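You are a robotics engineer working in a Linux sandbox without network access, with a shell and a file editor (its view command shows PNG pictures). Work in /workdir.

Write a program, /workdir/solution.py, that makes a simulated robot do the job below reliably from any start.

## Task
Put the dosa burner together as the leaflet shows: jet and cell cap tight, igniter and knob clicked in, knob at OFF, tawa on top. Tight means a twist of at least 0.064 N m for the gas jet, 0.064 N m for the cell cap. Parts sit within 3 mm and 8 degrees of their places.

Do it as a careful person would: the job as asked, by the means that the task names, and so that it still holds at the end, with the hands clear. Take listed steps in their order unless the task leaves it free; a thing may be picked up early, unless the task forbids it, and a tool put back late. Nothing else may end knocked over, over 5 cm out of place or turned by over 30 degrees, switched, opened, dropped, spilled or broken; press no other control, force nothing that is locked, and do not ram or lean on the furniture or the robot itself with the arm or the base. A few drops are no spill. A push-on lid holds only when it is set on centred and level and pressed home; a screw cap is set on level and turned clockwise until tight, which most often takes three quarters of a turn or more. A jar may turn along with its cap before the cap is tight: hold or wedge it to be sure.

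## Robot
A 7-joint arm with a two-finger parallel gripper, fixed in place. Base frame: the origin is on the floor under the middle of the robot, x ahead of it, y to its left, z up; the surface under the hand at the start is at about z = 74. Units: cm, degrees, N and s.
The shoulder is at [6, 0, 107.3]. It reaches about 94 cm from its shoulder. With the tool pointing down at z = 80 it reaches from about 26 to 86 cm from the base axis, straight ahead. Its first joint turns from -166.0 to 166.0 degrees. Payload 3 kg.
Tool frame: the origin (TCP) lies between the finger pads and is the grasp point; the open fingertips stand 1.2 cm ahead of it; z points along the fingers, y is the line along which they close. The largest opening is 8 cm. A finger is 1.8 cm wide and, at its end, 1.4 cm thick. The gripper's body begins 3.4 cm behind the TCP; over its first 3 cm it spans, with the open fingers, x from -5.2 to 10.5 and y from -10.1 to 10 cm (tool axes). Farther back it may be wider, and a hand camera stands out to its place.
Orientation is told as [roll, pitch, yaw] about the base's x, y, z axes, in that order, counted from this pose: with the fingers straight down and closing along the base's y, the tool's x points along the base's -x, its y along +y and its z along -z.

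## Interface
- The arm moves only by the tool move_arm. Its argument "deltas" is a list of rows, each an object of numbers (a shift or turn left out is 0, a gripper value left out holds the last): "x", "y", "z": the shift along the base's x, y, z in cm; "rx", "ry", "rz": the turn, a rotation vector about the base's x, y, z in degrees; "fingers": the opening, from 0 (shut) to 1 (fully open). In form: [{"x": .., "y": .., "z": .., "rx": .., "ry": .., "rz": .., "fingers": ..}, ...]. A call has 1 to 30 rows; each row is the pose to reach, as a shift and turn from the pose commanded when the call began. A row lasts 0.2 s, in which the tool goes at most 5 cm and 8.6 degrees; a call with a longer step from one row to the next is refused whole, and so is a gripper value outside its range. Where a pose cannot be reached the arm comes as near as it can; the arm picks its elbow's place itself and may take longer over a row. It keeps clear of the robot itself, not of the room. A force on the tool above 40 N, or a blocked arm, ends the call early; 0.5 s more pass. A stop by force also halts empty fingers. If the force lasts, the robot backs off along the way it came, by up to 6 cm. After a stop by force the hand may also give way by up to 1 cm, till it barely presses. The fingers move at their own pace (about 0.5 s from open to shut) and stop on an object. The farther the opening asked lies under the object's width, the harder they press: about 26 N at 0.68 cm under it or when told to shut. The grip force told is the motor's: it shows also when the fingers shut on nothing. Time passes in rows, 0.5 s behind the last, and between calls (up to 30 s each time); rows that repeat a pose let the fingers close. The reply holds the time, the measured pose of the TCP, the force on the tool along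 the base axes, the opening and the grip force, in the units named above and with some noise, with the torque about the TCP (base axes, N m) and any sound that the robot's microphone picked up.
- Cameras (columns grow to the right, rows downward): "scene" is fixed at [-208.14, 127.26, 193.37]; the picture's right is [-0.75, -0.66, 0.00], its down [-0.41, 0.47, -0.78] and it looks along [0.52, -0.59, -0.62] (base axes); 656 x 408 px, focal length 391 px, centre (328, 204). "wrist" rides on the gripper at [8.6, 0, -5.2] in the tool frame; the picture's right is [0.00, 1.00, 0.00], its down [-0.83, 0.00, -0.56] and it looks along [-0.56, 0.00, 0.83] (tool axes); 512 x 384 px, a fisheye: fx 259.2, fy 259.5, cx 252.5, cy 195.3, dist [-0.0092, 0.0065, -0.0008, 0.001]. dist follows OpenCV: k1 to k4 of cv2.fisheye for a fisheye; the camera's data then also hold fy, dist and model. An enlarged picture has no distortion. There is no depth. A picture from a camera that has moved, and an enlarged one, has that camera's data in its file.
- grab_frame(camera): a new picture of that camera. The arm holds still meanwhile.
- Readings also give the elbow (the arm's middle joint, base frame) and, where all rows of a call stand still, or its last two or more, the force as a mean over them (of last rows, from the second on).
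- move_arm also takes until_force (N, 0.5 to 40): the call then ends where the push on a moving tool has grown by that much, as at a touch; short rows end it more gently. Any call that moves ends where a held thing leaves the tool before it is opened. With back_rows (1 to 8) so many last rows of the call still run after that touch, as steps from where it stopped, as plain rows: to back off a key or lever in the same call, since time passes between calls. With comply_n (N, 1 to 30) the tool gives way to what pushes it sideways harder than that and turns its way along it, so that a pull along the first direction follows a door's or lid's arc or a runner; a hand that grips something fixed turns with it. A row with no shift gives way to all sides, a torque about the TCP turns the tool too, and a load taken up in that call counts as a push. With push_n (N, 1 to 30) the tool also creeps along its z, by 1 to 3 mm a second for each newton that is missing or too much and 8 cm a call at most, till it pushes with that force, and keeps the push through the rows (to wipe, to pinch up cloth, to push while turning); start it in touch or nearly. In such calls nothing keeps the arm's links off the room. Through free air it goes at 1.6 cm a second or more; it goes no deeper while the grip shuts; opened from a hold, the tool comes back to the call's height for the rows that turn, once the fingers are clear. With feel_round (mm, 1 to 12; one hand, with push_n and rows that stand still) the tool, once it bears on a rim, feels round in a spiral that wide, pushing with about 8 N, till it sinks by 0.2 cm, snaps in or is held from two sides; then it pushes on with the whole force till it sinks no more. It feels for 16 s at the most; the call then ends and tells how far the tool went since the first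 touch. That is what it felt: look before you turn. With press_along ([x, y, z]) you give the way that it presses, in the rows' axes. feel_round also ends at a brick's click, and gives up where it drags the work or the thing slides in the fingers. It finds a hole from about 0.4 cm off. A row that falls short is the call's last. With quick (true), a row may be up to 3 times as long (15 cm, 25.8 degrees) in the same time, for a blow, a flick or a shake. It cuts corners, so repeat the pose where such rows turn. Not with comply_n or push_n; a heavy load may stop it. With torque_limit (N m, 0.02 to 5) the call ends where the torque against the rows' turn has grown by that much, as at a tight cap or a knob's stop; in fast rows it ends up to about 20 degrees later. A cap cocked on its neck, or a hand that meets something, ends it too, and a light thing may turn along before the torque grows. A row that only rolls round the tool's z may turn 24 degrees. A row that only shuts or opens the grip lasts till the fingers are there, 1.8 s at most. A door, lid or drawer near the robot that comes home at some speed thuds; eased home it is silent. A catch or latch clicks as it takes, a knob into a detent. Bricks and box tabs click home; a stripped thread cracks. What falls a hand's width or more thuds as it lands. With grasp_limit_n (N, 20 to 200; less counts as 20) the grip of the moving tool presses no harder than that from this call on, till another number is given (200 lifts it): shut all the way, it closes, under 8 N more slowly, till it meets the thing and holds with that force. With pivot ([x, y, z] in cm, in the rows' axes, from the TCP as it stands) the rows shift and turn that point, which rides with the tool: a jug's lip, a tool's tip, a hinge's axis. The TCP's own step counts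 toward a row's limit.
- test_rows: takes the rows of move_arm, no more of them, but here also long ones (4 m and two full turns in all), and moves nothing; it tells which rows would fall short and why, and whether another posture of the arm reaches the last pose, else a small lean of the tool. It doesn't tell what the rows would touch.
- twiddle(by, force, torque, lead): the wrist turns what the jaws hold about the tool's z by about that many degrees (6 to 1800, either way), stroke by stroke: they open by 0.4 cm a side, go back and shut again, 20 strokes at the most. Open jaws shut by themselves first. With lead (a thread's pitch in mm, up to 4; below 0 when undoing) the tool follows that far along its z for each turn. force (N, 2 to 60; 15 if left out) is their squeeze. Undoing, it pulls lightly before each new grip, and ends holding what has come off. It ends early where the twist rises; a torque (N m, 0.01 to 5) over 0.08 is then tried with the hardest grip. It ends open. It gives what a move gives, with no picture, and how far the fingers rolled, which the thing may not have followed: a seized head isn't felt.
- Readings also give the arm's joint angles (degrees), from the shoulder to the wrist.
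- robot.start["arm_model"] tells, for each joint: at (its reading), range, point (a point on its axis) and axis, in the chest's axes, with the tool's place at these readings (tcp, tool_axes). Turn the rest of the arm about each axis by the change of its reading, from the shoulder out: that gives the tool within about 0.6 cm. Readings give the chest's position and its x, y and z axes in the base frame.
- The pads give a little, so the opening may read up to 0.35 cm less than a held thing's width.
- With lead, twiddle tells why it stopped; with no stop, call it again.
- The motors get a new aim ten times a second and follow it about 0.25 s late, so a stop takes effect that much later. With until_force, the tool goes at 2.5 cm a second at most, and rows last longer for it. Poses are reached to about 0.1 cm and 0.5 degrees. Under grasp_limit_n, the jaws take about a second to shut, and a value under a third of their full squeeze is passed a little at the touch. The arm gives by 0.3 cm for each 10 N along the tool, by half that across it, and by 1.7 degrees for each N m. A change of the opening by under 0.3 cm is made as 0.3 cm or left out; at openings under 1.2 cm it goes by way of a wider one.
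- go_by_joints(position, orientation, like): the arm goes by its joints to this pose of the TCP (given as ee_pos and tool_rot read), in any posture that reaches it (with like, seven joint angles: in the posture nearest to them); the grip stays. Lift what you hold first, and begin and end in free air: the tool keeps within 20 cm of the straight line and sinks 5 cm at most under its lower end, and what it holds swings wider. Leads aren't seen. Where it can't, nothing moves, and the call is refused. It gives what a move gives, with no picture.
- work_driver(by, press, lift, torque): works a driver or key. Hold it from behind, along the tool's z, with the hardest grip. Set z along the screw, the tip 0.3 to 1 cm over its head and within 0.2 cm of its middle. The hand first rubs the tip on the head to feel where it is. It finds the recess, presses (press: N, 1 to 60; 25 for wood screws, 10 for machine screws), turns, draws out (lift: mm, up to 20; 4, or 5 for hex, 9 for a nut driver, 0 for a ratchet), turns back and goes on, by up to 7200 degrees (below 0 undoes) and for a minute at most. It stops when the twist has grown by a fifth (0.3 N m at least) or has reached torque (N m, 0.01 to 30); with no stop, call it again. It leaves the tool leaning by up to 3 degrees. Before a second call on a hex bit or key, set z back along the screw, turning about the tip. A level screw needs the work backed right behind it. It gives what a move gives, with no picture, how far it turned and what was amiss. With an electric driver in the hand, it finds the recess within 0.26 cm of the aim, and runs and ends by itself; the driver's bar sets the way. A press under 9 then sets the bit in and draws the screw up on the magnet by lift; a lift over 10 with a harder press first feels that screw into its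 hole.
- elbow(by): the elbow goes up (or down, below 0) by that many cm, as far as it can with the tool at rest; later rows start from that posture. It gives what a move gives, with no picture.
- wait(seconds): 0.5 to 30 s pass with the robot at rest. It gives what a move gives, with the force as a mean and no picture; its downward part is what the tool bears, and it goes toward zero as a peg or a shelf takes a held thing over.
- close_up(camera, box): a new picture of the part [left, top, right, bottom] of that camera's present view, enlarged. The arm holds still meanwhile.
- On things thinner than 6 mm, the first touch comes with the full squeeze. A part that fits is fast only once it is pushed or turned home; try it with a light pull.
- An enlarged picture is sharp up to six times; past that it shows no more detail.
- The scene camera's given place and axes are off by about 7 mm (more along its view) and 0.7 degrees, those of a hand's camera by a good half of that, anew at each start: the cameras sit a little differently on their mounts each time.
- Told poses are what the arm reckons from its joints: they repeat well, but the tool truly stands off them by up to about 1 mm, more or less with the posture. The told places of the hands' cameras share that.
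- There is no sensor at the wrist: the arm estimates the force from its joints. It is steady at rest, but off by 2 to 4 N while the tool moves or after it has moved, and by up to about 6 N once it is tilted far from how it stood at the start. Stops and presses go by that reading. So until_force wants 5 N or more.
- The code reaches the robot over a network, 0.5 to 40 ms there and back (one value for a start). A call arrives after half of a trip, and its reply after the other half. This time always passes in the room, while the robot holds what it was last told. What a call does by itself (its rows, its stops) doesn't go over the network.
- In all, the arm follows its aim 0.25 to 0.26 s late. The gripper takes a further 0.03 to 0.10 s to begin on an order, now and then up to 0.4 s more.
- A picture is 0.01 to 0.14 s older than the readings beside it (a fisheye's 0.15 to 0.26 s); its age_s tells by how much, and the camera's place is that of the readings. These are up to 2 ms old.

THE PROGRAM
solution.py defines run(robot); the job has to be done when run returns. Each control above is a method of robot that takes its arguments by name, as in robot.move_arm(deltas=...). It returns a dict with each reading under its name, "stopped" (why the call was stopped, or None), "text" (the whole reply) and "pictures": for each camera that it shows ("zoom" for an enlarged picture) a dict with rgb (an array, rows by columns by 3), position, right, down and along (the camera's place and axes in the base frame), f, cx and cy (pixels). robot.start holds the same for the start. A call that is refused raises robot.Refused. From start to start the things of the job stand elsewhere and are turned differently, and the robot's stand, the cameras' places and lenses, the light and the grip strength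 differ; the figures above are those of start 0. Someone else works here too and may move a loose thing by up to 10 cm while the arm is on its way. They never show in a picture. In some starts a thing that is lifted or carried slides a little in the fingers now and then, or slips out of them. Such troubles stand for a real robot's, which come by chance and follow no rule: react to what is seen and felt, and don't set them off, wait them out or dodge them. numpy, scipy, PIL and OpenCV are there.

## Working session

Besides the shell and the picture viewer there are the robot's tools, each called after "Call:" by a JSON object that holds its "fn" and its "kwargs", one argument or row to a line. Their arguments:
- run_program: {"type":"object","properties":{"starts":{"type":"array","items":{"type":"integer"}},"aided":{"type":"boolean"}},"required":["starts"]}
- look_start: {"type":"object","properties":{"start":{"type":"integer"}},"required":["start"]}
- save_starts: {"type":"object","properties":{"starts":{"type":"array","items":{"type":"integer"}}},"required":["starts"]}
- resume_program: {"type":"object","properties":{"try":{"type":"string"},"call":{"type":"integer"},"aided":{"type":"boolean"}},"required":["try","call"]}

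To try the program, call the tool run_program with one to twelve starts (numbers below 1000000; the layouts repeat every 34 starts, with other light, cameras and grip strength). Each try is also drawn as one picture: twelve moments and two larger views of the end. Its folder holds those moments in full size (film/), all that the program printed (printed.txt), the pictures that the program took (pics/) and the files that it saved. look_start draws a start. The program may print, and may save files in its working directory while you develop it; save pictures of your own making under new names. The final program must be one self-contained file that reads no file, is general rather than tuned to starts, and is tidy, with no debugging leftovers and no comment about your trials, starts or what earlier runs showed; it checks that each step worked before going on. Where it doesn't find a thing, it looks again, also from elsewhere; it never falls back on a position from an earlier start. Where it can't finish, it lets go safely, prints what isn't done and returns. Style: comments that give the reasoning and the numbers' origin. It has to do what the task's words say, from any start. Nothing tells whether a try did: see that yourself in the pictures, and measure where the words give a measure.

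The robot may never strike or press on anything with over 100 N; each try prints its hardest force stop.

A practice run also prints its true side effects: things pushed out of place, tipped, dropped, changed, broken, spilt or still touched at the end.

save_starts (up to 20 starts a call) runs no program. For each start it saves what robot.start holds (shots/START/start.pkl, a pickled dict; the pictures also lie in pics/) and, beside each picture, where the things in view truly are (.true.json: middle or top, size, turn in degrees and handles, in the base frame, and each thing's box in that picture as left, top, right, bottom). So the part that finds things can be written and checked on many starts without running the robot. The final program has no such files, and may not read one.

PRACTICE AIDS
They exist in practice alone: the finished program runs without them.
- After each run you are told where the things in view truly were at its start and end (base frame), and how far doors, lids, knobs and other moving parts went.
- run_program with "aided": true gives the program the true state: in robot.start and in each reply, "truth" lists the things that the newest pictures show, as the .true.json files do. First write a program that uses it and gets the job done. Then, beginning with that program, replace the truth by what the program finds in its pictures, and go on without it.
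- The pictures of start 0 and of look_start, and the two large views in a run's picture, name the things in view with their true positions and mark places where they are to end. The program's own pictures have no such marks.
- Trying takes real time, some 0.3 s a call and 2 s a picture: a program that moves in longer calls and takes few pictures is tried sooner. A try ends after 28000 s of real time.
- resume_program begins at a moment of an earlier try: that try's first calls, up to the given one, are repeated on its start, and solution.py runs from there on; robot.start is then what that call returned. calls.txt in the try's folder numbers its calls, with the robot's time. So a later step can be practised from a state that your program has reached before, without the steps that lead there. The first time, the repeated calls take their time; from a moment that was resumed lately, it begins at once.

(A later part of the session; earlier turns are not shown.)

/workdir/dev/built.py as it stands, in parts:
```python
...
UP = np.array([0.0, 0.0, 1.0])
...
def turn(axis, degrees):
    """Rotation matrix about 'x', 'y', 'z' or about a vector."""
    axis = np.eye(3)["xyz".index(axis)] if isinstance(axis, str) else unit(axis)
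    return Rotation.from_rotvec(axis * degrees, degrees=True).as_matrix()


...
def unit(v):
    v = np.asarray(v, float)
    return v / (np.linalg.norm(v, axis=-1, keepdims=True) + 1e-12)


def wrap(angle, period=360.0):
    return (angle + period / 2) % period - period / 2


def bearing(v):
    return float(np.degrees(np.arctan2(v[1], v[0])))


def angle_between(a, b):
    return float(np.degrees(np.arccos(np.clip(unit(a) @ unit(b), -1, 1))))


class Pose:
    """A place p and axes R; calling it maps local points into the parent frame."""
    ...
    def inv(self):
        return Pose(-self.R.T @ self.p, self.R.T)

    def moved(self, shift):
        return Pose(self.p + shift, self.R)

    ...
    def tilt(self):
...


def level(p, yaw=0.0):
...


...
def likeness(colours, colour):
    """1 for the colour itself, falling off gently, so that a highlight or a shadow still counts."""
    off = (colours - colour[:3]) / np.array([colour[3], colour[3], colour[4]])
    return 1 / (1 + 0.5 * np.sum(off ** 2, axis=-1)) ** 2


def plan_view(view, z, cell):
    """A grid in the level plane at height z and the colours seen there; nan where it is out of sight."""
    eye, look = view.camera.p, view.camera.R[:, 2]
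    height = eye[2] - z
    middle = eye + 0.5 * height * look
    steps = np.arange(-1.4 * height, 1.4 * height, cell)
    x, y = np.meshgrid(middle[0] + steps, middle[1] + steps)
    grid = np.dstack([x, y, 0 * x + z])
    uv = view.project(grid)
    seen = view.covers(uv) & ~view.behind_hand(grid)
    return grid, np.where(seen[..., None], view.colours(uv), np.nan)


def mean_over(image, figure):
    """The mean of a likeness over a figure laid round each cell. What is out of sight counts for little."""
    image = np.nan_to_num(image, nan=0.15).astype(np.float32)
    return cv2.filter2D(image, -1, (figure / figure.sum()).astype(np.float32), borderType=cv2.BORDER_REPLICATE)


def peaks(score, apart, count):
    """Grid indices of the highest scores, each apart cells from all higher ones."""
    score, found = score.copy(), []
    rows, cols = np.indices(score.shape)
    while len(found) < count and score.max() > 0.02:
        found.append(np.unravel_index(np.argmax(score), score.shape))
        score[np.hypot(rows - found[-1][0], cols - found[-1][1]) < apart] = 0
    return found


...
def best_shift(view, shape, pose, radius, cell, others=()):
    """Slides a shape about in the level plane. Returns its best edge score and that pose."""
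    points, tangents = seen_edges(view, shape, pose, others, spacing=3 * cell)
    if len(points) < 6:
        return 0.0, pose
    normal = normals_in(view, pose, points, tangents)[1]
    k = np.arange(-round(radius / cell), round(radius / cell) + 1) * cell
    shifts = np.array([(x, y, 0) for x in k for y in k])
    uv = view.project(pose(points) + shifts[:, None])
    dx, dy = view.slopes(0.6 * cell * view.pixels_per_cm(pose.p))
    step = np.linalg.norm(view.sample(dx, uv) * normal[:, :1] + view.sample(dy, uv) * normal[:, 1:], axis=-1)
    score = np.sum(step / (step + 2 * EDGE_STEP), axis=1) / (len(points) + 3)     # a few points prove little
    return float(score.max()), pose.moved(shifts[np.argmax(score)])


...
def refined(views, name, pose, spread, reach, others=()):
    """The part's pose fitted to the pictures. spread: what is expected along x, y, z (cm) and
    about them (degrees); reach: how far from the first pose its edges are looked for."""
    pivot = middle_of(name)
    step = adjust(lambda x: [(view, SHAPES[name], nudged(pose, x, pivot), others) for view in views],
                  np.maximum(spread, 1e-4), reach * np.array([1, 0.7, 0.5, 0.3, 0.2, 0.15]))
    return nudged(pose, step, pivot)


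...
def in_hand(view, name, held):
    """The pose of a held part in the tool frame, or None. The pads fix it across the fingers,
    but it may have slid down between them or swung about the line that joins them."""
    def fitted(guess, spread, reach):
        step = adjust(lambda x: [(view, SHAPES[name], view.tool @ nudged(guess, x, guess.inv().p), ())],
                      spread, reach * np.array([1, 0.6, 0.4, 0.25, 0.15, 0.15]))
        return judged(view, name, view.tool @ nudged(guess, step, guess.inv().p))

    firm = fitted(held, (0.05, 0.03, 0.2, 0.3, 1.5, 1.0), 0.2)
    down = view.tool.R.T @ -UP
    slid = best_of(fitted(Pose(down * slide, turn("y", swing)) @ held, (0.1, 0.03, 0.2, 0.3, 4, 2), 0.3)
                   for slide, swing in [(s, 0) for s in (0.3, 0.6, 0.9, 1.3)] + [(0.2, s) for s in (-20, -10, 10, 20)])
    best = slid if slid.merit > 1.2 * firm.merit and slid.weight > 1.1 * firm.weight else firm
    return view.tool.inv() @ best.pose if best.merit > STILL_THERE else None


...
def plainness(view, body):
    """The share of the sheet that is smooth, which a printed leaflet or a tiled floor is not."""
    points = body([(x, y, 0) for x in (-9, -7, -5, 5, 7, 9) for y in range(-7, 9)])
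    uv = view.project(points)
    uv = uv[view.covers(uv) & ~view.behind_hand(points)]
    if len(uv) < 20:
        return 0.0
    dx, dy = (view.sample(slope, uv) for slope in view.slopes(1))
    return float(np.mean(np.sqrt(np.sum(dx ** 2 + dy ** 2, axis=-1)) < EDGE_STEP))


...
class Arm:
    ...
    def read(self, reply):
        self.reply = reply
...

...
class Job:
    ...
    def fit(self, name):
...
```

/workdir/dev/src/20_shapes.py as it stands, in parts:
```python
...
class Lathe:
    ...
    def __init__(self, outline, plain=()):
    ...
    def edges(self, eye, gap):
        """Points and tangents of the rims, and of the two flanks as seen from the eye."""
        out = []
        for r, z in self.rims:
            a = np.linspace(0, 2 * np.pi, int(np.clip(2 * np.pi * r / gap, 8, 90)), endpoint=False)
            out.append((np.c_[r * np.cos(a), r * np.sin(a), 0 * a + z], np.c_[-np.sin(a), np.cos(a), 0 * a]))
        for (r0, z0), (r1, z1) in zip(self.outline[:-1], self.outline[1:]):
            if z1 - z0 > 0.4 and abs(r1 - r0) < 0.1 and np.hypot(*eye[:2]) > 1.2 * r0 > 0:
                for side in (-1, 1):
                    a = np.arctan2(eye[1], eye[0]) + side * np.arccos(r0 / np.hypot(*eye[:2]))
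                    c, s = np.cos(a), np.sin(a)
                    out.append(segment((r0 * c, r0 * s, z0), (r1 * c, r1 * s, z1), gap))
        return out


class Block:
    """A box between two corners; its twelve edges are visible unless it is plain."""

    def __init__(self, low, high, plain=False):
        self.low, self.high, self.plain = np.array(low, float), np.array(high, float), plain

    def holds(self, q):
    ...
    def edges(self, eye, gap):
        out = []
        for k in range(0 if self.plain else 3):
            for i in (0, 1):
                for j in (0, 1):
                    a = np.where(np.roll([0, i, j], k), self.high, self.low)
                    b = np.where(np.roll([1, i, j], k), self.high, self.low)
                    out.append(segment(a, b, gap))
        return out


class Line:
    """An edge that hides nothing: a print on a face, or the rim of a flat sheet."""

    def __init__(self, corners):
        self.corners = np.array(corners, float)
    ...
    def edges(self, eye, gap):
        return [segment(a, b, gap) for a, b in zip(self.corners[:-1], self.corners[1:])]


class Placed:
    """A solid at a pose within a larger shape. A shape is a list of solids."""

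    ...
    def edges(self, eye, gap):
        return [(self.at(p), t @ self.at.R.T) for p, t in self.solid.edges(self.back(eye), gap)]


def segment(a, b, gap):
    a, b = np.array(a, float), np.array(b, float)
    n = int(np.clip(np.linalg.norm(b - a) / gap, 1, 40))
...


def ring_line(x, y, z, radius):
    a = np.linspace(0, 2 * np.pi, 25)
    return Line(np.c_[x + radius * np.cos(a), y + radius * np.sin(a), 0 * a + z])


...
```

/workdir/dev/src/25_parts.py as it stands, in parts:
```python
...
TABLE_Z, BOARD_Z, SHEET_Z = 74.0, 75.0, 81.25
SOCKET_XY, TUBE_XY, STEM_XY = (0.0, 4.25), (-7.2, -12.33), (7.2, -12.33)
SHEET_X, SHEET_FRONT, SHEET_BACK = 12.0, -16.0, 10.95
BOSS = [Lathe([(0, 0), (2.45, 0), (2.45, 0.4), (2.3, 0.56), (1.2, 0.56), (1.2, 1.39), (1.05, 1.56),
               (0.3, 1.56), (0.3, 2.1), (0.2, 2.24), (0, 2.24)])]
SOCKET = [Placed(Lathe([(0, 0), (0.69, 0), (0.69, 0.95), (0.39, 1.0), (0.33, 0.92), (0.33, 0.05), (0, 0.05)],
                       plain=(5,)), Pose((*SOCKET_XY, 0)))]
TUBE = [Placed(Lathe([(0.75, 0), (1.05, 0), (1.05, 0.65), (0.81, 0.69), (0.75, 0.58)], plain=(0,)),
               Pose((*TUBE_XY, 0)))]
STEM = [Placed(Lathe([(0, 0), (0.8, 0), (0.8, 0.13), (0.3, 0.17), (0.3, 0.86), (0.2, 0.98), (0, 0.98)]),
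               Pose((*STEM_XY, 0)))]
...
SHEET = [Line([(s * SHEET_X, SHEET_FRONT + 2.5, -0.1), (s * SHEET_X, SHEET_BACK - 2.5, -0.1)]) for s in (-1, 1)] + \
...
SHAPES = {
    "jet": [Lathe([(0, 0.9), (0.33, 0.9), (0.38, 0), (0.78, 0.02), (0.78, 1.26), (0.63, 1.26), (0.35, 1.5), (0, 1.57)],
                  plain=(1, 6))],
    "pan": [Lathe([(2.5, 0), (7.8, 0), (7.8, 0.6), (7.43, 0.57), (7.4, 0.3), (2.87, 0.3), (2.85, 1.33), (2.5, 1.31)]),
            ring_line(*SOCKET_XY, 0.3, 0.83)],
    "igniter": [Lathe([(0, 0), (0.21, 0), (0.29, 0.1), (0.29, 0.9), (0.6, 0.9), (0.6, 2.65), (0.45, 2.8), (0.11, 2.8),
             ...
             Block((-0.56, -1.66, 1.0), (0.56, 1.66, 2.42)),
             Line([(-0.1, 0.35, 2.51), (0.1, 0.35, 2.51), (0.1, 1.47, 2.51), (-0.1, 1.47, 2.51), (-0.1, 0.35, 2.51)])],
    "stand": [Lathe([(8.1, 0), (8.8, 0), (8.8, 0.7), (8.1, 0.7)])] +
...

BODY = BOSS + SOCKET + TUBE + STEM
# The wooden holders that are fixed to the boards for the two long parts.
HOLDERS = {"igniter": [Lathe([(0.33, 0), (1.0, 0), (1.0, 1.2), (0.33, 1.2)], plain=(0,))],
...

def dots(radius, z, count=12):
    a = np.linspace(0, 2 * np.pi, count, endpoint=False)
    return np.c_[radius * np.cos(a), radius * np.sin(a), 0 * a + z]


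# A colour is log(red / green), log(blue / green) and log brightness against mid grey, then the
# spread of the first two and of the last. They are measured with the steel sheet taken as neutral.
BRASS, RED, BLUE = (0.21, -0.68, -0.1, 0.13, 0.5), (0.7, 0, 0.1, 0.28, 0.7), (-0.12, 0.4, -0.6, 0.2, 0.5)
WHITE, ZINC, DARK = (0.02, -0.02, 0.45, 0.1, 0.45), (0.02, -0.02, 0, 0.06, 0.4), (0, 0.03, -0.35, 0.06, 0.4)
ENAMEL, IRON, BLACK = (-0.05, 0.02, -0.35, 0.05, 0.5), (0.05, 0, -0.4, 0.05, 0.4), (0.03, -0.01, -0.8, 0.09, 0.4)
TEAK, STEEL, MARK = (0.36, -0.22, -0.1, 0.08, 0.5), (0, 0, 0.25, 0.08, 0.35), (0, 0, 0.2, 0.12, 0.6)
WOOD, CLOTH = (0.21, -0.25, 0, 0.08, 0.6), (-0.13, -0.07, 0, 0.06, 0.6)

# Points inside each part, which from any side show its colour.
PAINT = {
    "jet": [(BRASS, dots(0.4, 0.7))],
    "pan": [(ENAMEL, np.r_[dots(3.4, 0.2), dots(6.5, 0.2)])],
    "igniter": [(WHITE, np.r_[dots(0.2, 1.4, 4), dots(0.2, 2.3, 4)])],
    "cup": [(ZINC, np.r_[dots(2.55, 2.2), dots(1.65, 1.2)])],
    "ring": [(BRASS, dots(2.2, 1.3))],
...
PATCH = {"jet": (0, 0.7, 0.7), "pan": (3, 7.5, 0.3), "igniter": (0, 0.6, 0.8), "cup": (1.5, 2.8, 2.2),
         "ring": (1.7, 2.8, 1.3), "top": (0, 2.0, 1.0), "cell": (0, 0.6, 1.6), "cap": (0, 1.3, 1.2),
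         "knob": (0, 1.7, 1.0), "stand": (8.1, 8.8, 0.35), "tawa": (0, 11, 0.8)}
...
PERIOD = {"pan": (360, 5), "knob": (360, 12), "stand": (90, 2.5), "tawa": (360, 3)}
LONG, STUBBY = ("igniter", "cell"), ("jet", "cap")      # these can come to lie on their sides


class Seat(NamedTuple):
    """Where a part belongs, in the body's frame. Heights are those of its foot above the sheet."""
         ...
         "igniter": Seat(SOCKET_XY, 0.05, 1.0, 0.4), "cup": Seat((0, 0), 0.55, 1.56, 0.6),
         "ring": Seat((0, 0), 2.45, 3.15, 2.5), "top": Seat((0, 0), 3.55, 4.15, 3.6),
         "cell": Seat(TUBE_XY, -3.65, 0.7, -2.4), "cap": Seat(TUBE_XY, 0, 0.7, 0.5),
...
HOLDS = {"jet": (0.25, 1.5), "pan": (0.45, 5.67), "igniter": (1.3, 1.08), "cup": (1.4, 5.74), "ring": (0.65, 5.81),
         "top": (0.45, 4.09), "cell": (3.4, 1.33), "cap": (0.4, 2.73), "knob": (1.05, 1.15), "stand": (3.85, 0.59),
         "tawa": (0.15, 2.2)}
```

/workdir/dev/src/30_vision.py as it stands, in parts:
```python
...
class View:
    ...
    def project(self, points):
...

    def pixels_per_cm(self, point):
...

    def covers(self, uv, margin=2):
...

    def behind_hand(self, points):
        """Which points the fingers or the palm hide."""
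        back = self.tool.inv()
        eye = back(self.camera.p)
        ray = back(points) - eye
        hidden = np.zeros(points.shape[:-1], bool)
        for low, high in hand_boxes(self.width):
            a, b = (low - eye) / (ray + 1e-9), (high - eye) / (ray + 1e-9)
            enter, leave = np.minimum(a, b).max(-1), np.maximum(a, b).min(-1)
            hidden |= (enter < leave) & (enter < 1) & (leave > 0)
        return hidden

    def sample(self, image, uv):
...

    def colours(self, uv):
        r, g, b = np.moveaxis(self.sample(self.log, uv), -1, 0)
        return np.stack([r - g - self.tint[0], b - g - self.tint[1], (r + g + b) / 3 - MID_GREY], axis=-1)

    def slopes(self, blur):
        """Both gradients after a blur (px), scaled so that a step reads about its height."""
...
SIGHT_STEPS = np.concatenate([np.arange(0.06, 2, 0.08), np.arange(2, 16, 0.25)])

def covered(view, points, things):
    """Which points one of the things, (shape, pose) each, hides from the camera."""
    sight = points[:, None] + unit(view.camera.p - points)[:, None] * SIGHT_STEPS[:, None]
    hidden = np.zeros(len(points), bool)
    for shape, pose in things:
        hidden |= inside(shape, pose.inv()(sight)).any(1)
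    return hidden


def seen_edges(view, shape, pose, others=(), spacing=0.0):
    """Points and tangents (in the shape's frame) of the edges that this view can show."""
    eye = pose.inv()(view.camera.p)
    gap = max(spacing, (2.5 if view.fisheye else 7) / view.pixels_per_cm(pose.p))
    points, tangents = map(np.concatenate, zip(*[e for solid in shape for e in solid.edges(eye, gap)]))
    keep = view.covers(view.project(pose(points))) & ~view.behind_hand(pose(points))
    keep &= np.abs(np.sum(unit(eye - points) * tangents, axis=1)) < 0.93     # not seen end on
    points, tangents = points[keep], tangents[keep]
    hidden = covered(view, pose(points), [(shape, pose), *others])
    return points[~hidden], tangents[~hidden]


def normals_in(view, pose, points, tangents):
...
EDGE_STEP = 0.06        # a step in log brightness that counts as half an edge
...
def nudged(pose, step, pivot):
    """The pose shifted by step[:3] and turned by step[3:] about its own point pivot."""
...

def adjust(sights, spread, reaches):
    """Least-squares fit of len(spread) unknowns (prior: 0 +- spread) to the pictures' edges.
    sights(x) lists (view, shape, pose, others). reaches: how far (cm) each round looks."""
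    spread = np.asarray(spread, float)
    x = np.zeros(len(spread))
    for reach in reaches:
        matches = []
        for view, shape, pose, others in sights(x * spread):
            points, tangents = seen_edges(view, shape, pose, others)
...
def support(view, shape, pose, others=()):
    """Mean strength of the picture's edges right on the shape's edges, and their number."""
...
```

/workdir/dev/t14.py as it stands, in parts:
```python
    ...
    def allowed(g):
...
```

View /workdir/dev/m.png

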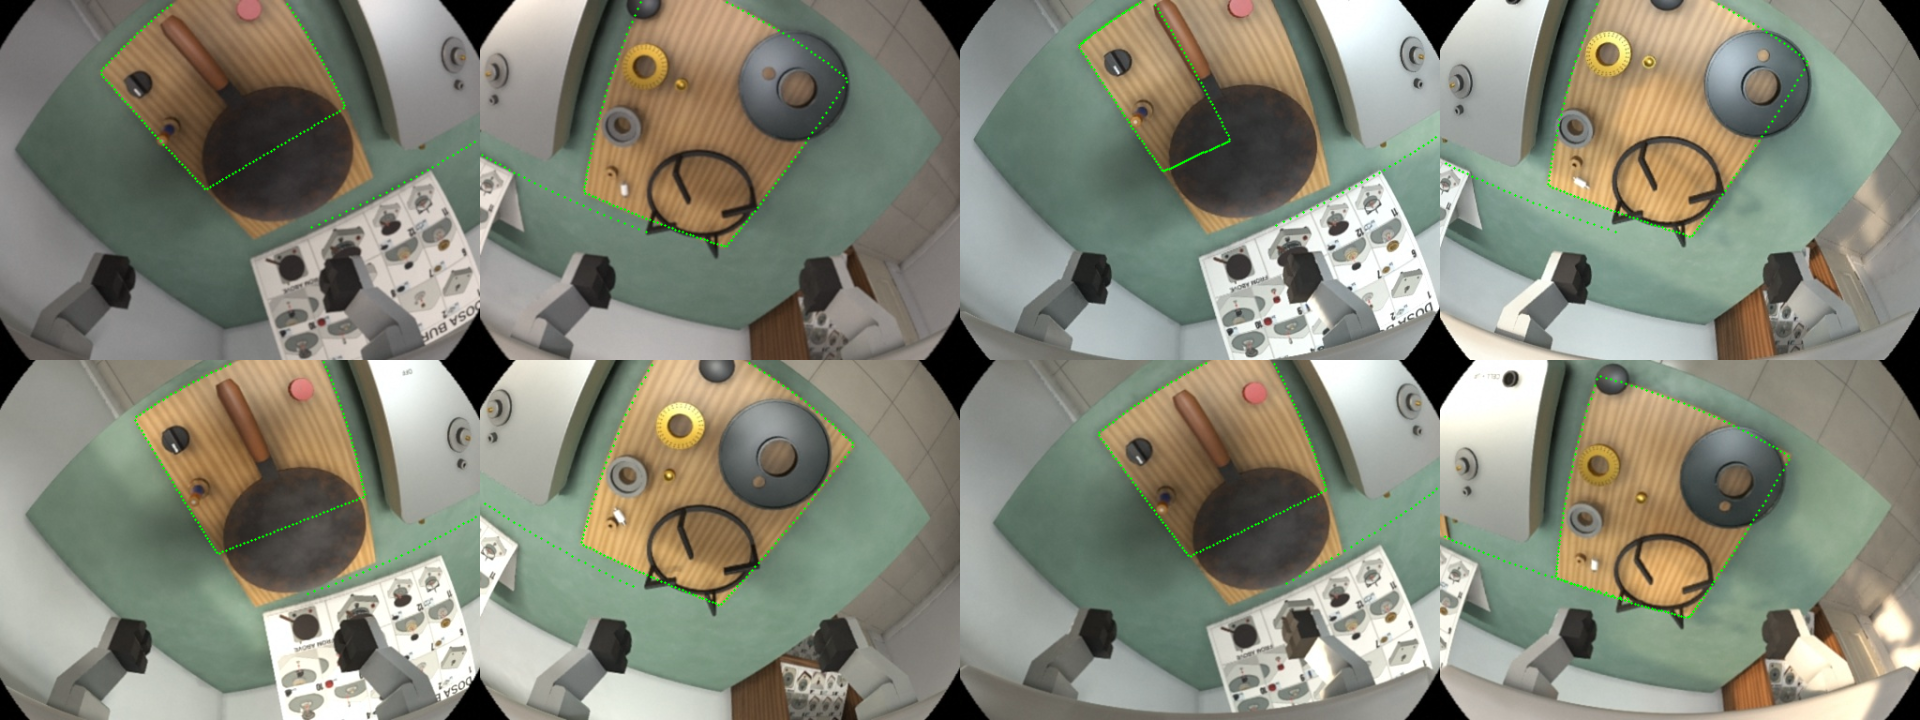

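```bash
cd /workdir && mkdir -p dev/old && cp -r dev/src dev/old/src_027 && python3 - <<'E'
import re
def sub(f,a,b,n=1):
    s=open(f).read(); assert a in s,(f,a); open(f,'w').write(s.replace(a,b) if n==0 else s.replace(a,b,n))
f='dev/src/20_shapes.py'
sub(f,'''                    out.append(segment((r0 * c, r0 * s, z0), (r1 * c, r1 * s, z1), gap))
        return out
''','''                    out.append(segment((r0 * c, r0 * s, z0), (r1 * c, r1 * s, z1), gap))
        return out

    def skin(self):
        """Circles through all corners, and between them closely enough that no finger fits through."""
        steps = [np.linspace(a, b, int(np.linalg.norm(b - a) / 1.2) + 1, endpoint=False)
                 for a, b in zip(self.outline, np.roll(self.outline, -1, axis=0))]
        return np.concatenate([dots(r, z, int(2 * np.pi * r / 0.35) + 1) for r, z in np.concatenate(steps)])
''')
sub(f,'''    def __init__(self, low, high, plain=False):
        self.low, self.high, self.plain = np.array(low, float), np.array(high, float), plain
''','''    def __init__(self, low, high, plain=False):
        self.low, self.high, self.plain = np.array(low, float), np.array(high, float), plain
''')
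sub(f,'''                    out.append(segment(a, b, gap))
        return out


class Line:''','''                    out.append(segment(a, b, gap))
        return out

    def skin(self):
        return np.concatenate([points for points, _ in Block(self.low, self.high).edges(UP, 0.35)])


class Line:''')
sub(f,'''        return [segment(a, b, gap) for a, b in zip(self.corners[:-1], self.corners[1:])]
''','''        return [segment(a, b, gap) for a, b in zip(self.corners[:-1], self.corners[1:])]

    def skin(self):
        return self.corners
''')
sub(f,'''for p, t in self.solid.edges(self.back(eye), gap)]
''','''for p, t in self.solid.edges(self.back(eye), gap)]

    def skin(self):
        return self.at(self.solid.skin())
''')
sub(f,'''def ring_line(x, y, z, radius):
    a = np.linspace(0, 2 * np.pi, 25)
    return Line(np.c_[x + radius * np.cos(a), y + radius * np.sin(a), 0 * a + z])
''','''def dots(radius, z, count=12):
    a = np.linspace(0, 2 * np.pi, count, endpoint=False)
    return np.c_[radius * np.cos(a), radius * np.sin(a), 0 * a + z]


def loop(corners):
    return Line([*corners, corners[0]])


def rectangle(half_x, half_y):
    return loop([(x * half_x, y * half_y, 0) for x, y in ((1, 1), (-1, 1), (-1, -1), (1, -1))])


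def skin_of(shape):
    return np.concatenate([solid.skin() for solid in shape])
''')
f='dev/src/25_parts.py'
sub(f,'''def dots(radius, z, count=12):
    a = np.linspace(0, 2 * np.pi, count, endpoint=False)
    return np.c_[radius * np.cos(a), radius * np.sin(a), 0 * a + z]


''','')
sub(f,'ring_line(*SOCKET_XY, 0.3, 0.83)','loop(dots(0.83, 0.3, 24) + (*SOCKET_XY, 0))')
sub(f,'Line([(-0.1, 0.35, 2.51), (0.1, 0.35, 2.51), (0.1, 1.47, 2.51), (-0.1, 1.47, 2.51), (-0.1, 0.35, 2.51)])','Placed(rectangle(0.1, 0.56), Pose((0, 0.91, 2.51)))')
sub(f,'''BODY = BOSS + SOCKET + TUBE + STEM
''','''SKINS = {name: skin_of(shape) for name, shape in SHAPES.items()}
BODY = BOSS + SOCKET + TUBE + STEM
# The parts are laid out on a board to either side of the body: about which x, and its half sizes.
BOARDS = ((30, (12.5, 19.5)), (-30, (14.3, 18.4)))
LEAFLET_Y = 25.0        # it stands behind the body and the right board
''')
sub(f,'''LONG, STUBBY = ("igniter", "cell"), ("jet", "cap")      # these can come to lie on their sides
''','''LONG = ("igniter", "cell")          # they stand only in a holder
WIDE = ("pan", "stand", "tawa")     # too wide to tumble over in a short fall
''')
sub(f,'"top": Seat((0, 0), 3.55, 4.15, 3.6)','"top": Seat((0, 0), 3.55, 4.15, 3.75)')
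sub(f,'"top": (0.45, 4.09)','"top": (0.5, 4.09)')
s=open(f).read()
s+='''KNOB_BASE = (0.12, 3.55)        # a knob that has fallen over is taken by its round base, not by its bar
# From the side a long part is gripped by the pads' corners, which lie 1.3 higher up than the tips.
SIDE_TIPS = {"igniter": 1.0, "cell": 2.45}


def middle_of(name):
    """The point of a part's axis halfway up its turned solid."""
    return UP * SHAPES[name][0].outline[:, 1].max() / 2


def radius_of(name):
    return SHAPES[name][0].outline[:, 0].max()


def skin(name, pose):
    return pose(SKINS[name])


def ground_under(name, pose):
    """The spot under a part's middle at the height of its lowest point."""
    return np.r_[pose(middle_of(name))[:2], skin(name, pose)[:, 2].min()]


def stood(name, pose, spot):
    """The part, turned as in the pose, resting on a spot."""
    return pose.moved(spot - ground_under(name, pose))


def tipped(tilt, yaw):
    """Tipped so that the foot points along yaw."""
    return Pose(R=turn("z", yaw) @ turn("y", -tilt))


def foot_bearing(pose):
    return bearing(-pose.R[:, 2])
'''
open(f,'w').write(s)

f='dev/src/30_vision.py'
sub(f,'''def covered(view, points, things):
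    """Which points one of the things, (shape, pose) each, hides from the camera."""
    sight = points[:, None] + unit(view.camera.p - points)[:, None] * SIGHT_STEPS[:, None]''','''def covered(eye, points, things):
    """Which points one of the things, (shape, pose) each, hides from the eye."""
    sight = points[:, None] + unit(eye - points)[:, None] * SIGHT_STEPS[:, None]''')
sub(f,'covered(view, pose(points), [(shape, pose), *others])','covered(view.camera.p, pose(points), [(shape, pose), *others])')
sub(f,'''    def behind_hand(self, points):''','''    def shows(self, points, margin=2):
        return self.covers(self.project(points), margin) & ~self.behind_hand(points)

    def behind_hand(self, points):''')
sub(f,'''    keep = view.covers(view.project(pose(points))) & ~view.behind_hand(pose(points))
    keep &= np.abs(np.sum(unit(eye - points) * tangents, axis=1)) < 0.93     # not seen end on
''','''    keep = view.shows(pose(points)) & (np.abs(np.sum(unit(eye - points) * tangents, axis=1)) < 0.93)    # not end on
''')
sub(f,'''    def colours(self, uv):
        r, g, b = np.moveaxis(self.sample(self.log, uv), -1, 0)''','''    def colours(self, points):
        r, g, b = np.moveaxis(self.sample(self.log, self.project(points)), -1, 0)''')
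E
cat > dev/src/35_search.py <<'E'


# ---------------------------------------------------------------- finding things

# Merits: a part at its true pose reaches 0.3 to 0.8, another thing 0.25 at best, a bare surface 0.1.
SURE, FOUND, STILL_THERE = 0.42, 0.27, 0.14


def likeness(colours, colour):
    """1 for the colour itself, falling off gently, so that a highlight or a shadow still counts."""
    off = (colours - colour[:3]) / np.array([colour[3], colour[3], colour[4]])
    return 1 / (1 + 0.5 * np.sum(off ** 2, axis=-1)) ** 2


def plan_view(view, z, cell):
    """A grid in the level plane at height z and the colours seen there; nan where it is out of sight."""
    eye, look = view.camera.p, view.camera.R[:, 2]
    height = eye[2] - z
    middle = eye + 0.5 * height * look
    steps = np.arange(-1.4 * height, 1.4 * height, cell)
    x, y = np.meshgrid(middle[0] + steps, middle[1] + steps)
    grid = np.dstack([x, y, 0 * x + z])
    return grid, np.where(view.shows(grid)[..., None], view.colours(grid), np.nan)


def mean_over(image, figure):
    """The mean of a likeness over a figure laid round each cell. What is out of sight counts for little."""
    image = np.nan_to_num(image, nan=0.15).astype(np.float32)
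    return cv2.filter2D(image, -1, (figure / figure.sum()).astype(np.float32), borderType=cv2.BORDER_REPLICATE)


def peaks(score, apart, count):
    """Grid indices of the highest scores, each apart cells from all higher ones."""
    score, found = score.copy(), []
    rows, cols = np.indices(score.shape)
    while len(found) < count and score.max() > 0.02:
        found.append(np.unravel_index(np.argmax(score), score.shape))
        score[np.hypot(rows - found[-1][0], cols - found[-1][1]) < apart] = 0
    return found


def patches(view, name, floor, grounds, allowed, count):
    """Contrast and spot, on the plane at height floor, of the patches that have the part's
    colour and one of the grounds' colours round them."""
    inner, outer, height = PATCH[name]
    cell = max(0.15, min(outer / 8, 0.25))
    grid, colours = plan_view(view, floor + height, cell)
    gap = 1.2 if name in LONG else 0.4      # a long part sticks out of its patch
    k = np.arange(-int((outer + gap + 1) / cell), int((outer + gap + 1) / cell) + 1) * cell
    r = np.hypot(*np.meshgrid(k, k))
    off = np.maximum(r - outer, inner - r)
    halo = (off > gap) & (off < gap + 1)
    image = likeness(colours, PAINT[name][0][0])
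    ground = np.max([likeness(colours, colour) for colour in grounds], axis=0)
    score = (mean_over(image, off <= 0) - mean_over(image, halo)) * mean_over(ground, halo) * allowed(grid)
    return [(score[i], grid[i] - UP * height) for i in peaks(score, max(2.5, outer) / cell, count)]


def rectangles(view, z, colour, half, yaws, count):
    """Poses of the likeliest level rectangles of this colour and half size."""
    cell = 0.5
    grid, colours = plan_view(view, z, cell)
    image = likeness(colours, colour)
    reach = int((np.hypot(*half) + 4) / cell)
    x, y = np.meshgrid(*[np.arange(-reach, reach + 1) * cell] * 2)
    scores = []
    for c, s in zip(np.cos(np.radians(yaws)), np.sin(np.radians(yaws))):
        off = np.maximum(np.abs(c * x + s * y) - half[0], np.abs(c * y - s * x) - half[1])
        scores.append(mean_over(image, (off < 0) & (off > -6)) - mean_over(image, (off > 0) & (off < 3)))
    best = yaws[np.argmax(scores, axis=0)]
    return [level(grid[i], best[i]) for i in peaks(np.max(scores, axis=0), 12 / cell, count)]


def best_shift(view, shape, pose, radius, cell, others=()):
    """Slides a shape about in the level plane. Returns its best edge score and that pose."""
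    points, tangents = seen_edges(view, shape, pose, others, spacing=3 * cell)
    if len(points) < 6:
        return 0.0, pose
    normal = normals_in(view, pose, points, tangents)[1]
    k = np.arange(-round(radius / cell), round(radius / cell) + 1) * cell
    shifts = np.array([(x, y, 0) for x in k for y in k])
    uv = view.project(pose(points) + shifts[:, None])
    dx, dy = view.slopes(0.6 * cell * view.pixels_per_cm(pose.p))
    step = np.linalg.norm(view.sample(dx, uv) * normal[:, :1] + view.sample(dy, uv) * normal[:, 1:], axis=-1)
    score = np.sum(step / (step + 2 * EDGE_STEP), axis=1) / (len(points) + 3)     # a few points prove little
    return float(score.max()), pose.moved(shifts[np.argmax(score)])


def colour_fit(view, name, pose, others=()):
    """How like the part's colours the picture is where this pose puts them. Marks on its top
    count only while that is up."""
    fits = []
    for colour, points in PAINT[name][:None if pose.tilt < 50 else 1]:
        points = pose(points)
        points = points[view.shows(points) & ~covered(view.camera.p, points, others)]
        fits.append(likeness(view.colours(points), colour).mean() if len(points) else 0.3)
    return float(np.sqrt(np.prod(fits) ** (1 / len(fits))))


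class Fit(NamedTuple):
    merit: float        # 0 to 1: how well edges and colours agree with the part at this pose
    weight: float       # for choosing between poses: one that explains more edges weighs more
    pose: Pose


def judged(views, name, pose, others=()):
    """The few edges that tell how a part is turned count as much as all its rims. Chance gives
    an edge 0.1, and its scatter falls with the root of the edges' number."""
    shape, fits = SHAPES[name], []
    for view in views:
        edges, count = support(view, shape[:1], pose, [(shape[1:], pose), *others] if shape[1:] else others)
        if shape[1:]:
            marks, seen = support(view, shape[1:], pose, [(shape[:1], pose), *others])
            edges, count = np.sqrt(edges * (marks if seen >= 8 else 0.7 * edges)), count + seen
        fits.append(np.array([edges, max(edges - 0.1, 0) * np.sqrt(count)]) * colour_fit(view, name, pose, others))
    return Fit(*map(float, np.mean(fits, axis=0)), pose)


def best_of(fits):
    return max(fits, key=lambda fit: fit.weight)


def likeliest_of(fits):
    """A part stands upright unless something has happened to it, and else it mostly lies flat."""
    return max(fits, key=lambda fit: fit.weight * (1.12 if fit.pose.tilt < 5 else
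                                                   1.0 if abs(wrap(fit.pose.tilt, 90)) < 5 else 0.93))


def refined(views, name, pose, spread, reach, others=()):
    """The part's pose fitted to the pictures. spread: what is expected along x, y, z (cm) and
    about them (degrees); reach: how far from the first pose its edges are looked for."""
    pivot = middle_of(name)
    step = adjust(lambda x: [(view, SHAPES[name], nudged(pose, x, pivot), others) for view in views],
                  np.maximum(spread, 1e-4), reach * NARROWING)
    return nudged(pose, step, pivot)


def plain_ways(name):
    """How a part is laid out: upright, and a long one also on its side. Each family of turns comes
    with how many of it deserve a closer look, since a part's two ends may look much alike."""
    return flat_ways(name)[:2 if name in LONG else 1]


def flat_ways(name):
    """How a part can come to rest on a level surface."""
    ways = [([Pose()], 1), ([tipped(90, yaw) for yaw in range(0, 360, 15)], 3), ([tipped(180, 0)], 1)]
    return ways[:1 if name in WIDE else 2 if name in LONG else 3]


def leaning_ways(name):
    """How it can lean on something, in steps that move its rim by less than a centimetre."""
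    step = np.clip(50 / radius_of(name), 7, 18)
    turns = [tipped(tilt, yaw) for tilt in np.arange(step / 2, 45 if name in WIDE else 180, step)
             for yaw in np.linspace(0, 360, max(3, round(360 * np.sin(np.radians(tilt)) / step)), endpoint=False)]
    return [(turns, 8)]


def unlike_best(view, name, tried, axis, apart, count):
    """Of (edge score, pose) the count best poses in which that axis points degrees apart."""
    kept = []
    for _, pose in sorted(tried, key=lambda t: -t[0] * colour_fit(view, name, t[1])):
        if len(kept) < count and all(angle_between(pose.R[:, axis], other.R[:, axis]) > apart for other in kept):
            kept.append(pose)
    return kept


def identify(views, name, spot, radius, ways, others=()):
    """The best fit of a part that rests near a spot in one of the ways. One picture cannot tell
    higher from nearer, so only a second one frees the height and the tilt."""
    view, shape, fits = views[0], SHAPES[name], []
    cell = max(0.08, 1.4 / view.pixels_per_cm(spot), radius / 15)
    spread = (0.3, 0.3, 0.3, 4, 4, 5) if views[1:] else (0.3, 0.3, 0.1, 0, 0, 5)
    for turns, count in ways:
        tried = [best_shift(view, shape[:1], stood(name, pose, spot), radius, cell, others) for pose in turns]
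        poses = unlike_best(view, name, tried, 2, 10 if count > 3 else 50, count)
        if name in PERIOD:
            spins = [level((0, 0, 0), yaw) for yaw in np.arange(0, *PERIOD[name])]
            poses = [spun for pose in poses for spun in unlike_best(
                view, name, [best_shift(view, shape[1:], pose @ spin, cell, cell, [(shape[:1], pose)]) for spin in spins],
                0, 100, 2)]
        fits += [judged(views, name, refined(views, name, pose, spread, 4 * cell if views[1:] else 2.5 * cell, others),
                        others) for pose in poses]
    return likeliest_of(fits)


def in_hand(view, name, held):
    """The pose of a held part in the tool frame, or None. The pads fix it across the fingers,
    but it may have slid down between them or swung about the line that joins them."""
    def fitted(guess, spread, reach):
        step = adjust(lambda x: [(view, SHAPES[name], view.tool @ nudged(guess, x, guess.inv().p), ())],
                      spread, reach * NARROWING)
        return judged([view], name, view.tool @ nudged(guess, step, guess.inv().p))

    firm = fitted(held, (0.05, 0.03, 0.2, 0.3, 1.5, 1.0), 0.2)
    down = view.tool.R.T @ -UP
    slid = best_of(fitted(Pose(down * slide, turn("y", swing)) @ held, (0.1, 0.03, 0.2, 0.3, 4, 2), 0.3)
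                   for slide, swing in [(s, 0) for s in (0.3, 0.6, 0.9, 1.3)] + [(0.2, s) for s in (-20, -10, 10, 20)])
    best = slid if slid.merit > 1.2 * firm.merit and slid.weight > 1.1 * firm.weight else firm
    return view.tool.inv() @ best.pose if best.merit > STILL_THERE else None


def body_guesses(view, landmarks):
    """(score, pose) of the places where the picture shows a steel sheet of the body's size."""
    half = (SHEET_BACK - SHEET_FRONT) / 2
    found = [best_shift(view, landmarks + SHEET, pose @ level((0, 0, 0), flip + twist) @ Pose((0, half - SHEET_BACK, 0)),
                        2.5, 0.25)
             for pose in rectangles(view, SHEET_Z, STEEL, (SHEET_X, half), np.arange(0, 180, 4), 3)
             for flip in (0, 180) for twist in (-4, 0, 4)]
    poses = [fitted_level([view], landmarks + SHEET, pose, 0.6) for _, pose in sorted(found, key=lambda f: -f[0])[:4]]
    return sorted(((support(view, landmarks, pose)[0] * plainness(view, pose), pose) for pose in poses),
                  key=lambda f: -f[0])


def bare_steel(view, body):
    points = body([(x, y, 0) for x in (-9, -7, -5, 5, 7, 9) for y in range(-7, 9)])
    return points[view.shows(points)]


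def plainness(view, body):
    """The share of the sheet that is smooth, which a printed leaflet or a tiled floor is not."""
    points = bare_steel(view, body)
    if len(points) < 20:
        return 0.0
    dx, dy = (view.sample(slope, view.project(points)) for slope in view.slopes(1))
    return float(np.mean(np.sqrt(np.sum(dx ** 2 + dy ** 2, axis=-1)) < EDGE_STEP))


def tint_of(view, body):
    """The colour cast of light and camera, read off the steel."""
    return view.tint + np.median(view.colours(bare_steel(view, body)), axis=0)[:2]


def fitted_level(views, shape, pose, reach, others=()):
    """For what stands level on the table: only its place and its turn are fitted."""
    def at(x):
        return level(pose.p + (x[0], x[1], 0), pose.yaw + x[2])

    return at(adjust(lambda x: [(view, shape, at(x), others) for view in views], (reach, reach, 3 * reach),
                     reach * NARROWING))
E
python3 - <<'E'
f='/workdir/dev/src/30_vision.py'
s=open(f).read()
s=s.replace('''def adjust(sights, spread, reaches):''','''NARROWING = np.array([1, 0.7, 0.5, 0.3, 0.2, 0.15])      # each round of a fit looks less far


def adjust(sights, spread, reaches):''')
open(f,'w').write(s)
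E
```

```text
(no output)
```

```bash
cd /workdir && wc -l dev/src/*.py && diff -q dev/src dev/old/src_027; grep -n "NARROWING\|def shows\|def covered" dev/src/30_vision.py; tail -42 dev/src/25_parts.py | head -14
```

```text
   75 dev/src/10_head.py
  125 dev/src/20_shapes.py
  150 dev/src/25_parts.py
  195 dev/src/30_vision.py
  239 dev/src/35_search.py
  167 dev/src/50_arm.py
  152 dev/src/55_room.py
  249 dev/src/60_job.py
  317 dev/src/70_work.py
 1669 total
Files dev/src/20_shapes.py and dev/old/src_027/20_shapes.py differ
Files dev/src/25_parts.py and dev/old/src_027/25_parts.py differ
Files dev/src/30_vision.py and dev/old/src_027/30_vision.py differ
Files dev/src/35_search.py and dev/old/src_027/35_search.py differ
37:    def shows(self, points, margin=2):
93:def covered(eye, points, things):
149:NARROWING = np.array([1, 0.7, 0.5, 0.3, 0.2, 0.15])      # each round of a fit looks less far
CLICKED = {"igniter": (2.8, 0.6), "knob": (2.45, 0.0)}     # height of the face to press, finger opening for it

# How each upright part is held: the fingertips' height above its foot, and the opening when shut on it.
# The heights leave the fingers just clear of what is round the seat.
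HOLDS = {"jet": (0.25, 1.5), "pan": (0.45, 5.67), "igniter": (1.3, 1.08), "cup": (1.4, 5.74), "ring": (0.65, 5.81),
         "top": (0.5, 4.09), "cell": (3.4, 1.33), "cap": (0.4, 2.73), "knob": (1.05, 1.15), "stand": (3.85, 0.59),
         "tawa": (0.15, 2.2)}
KNOB_BASE = (0.12, 3.55)        # a knob that has fallen over is taken by its round base, not by its bar
# From the side a long part is gripped by the pads' corners, which lie 1.3 higher up than the tips.
SIDE_TIPS = {"igniter": 1.0, "cell": 2.45}


def middle_of(name):
    """The point of a part's axis halfway up its turned solid."""
```

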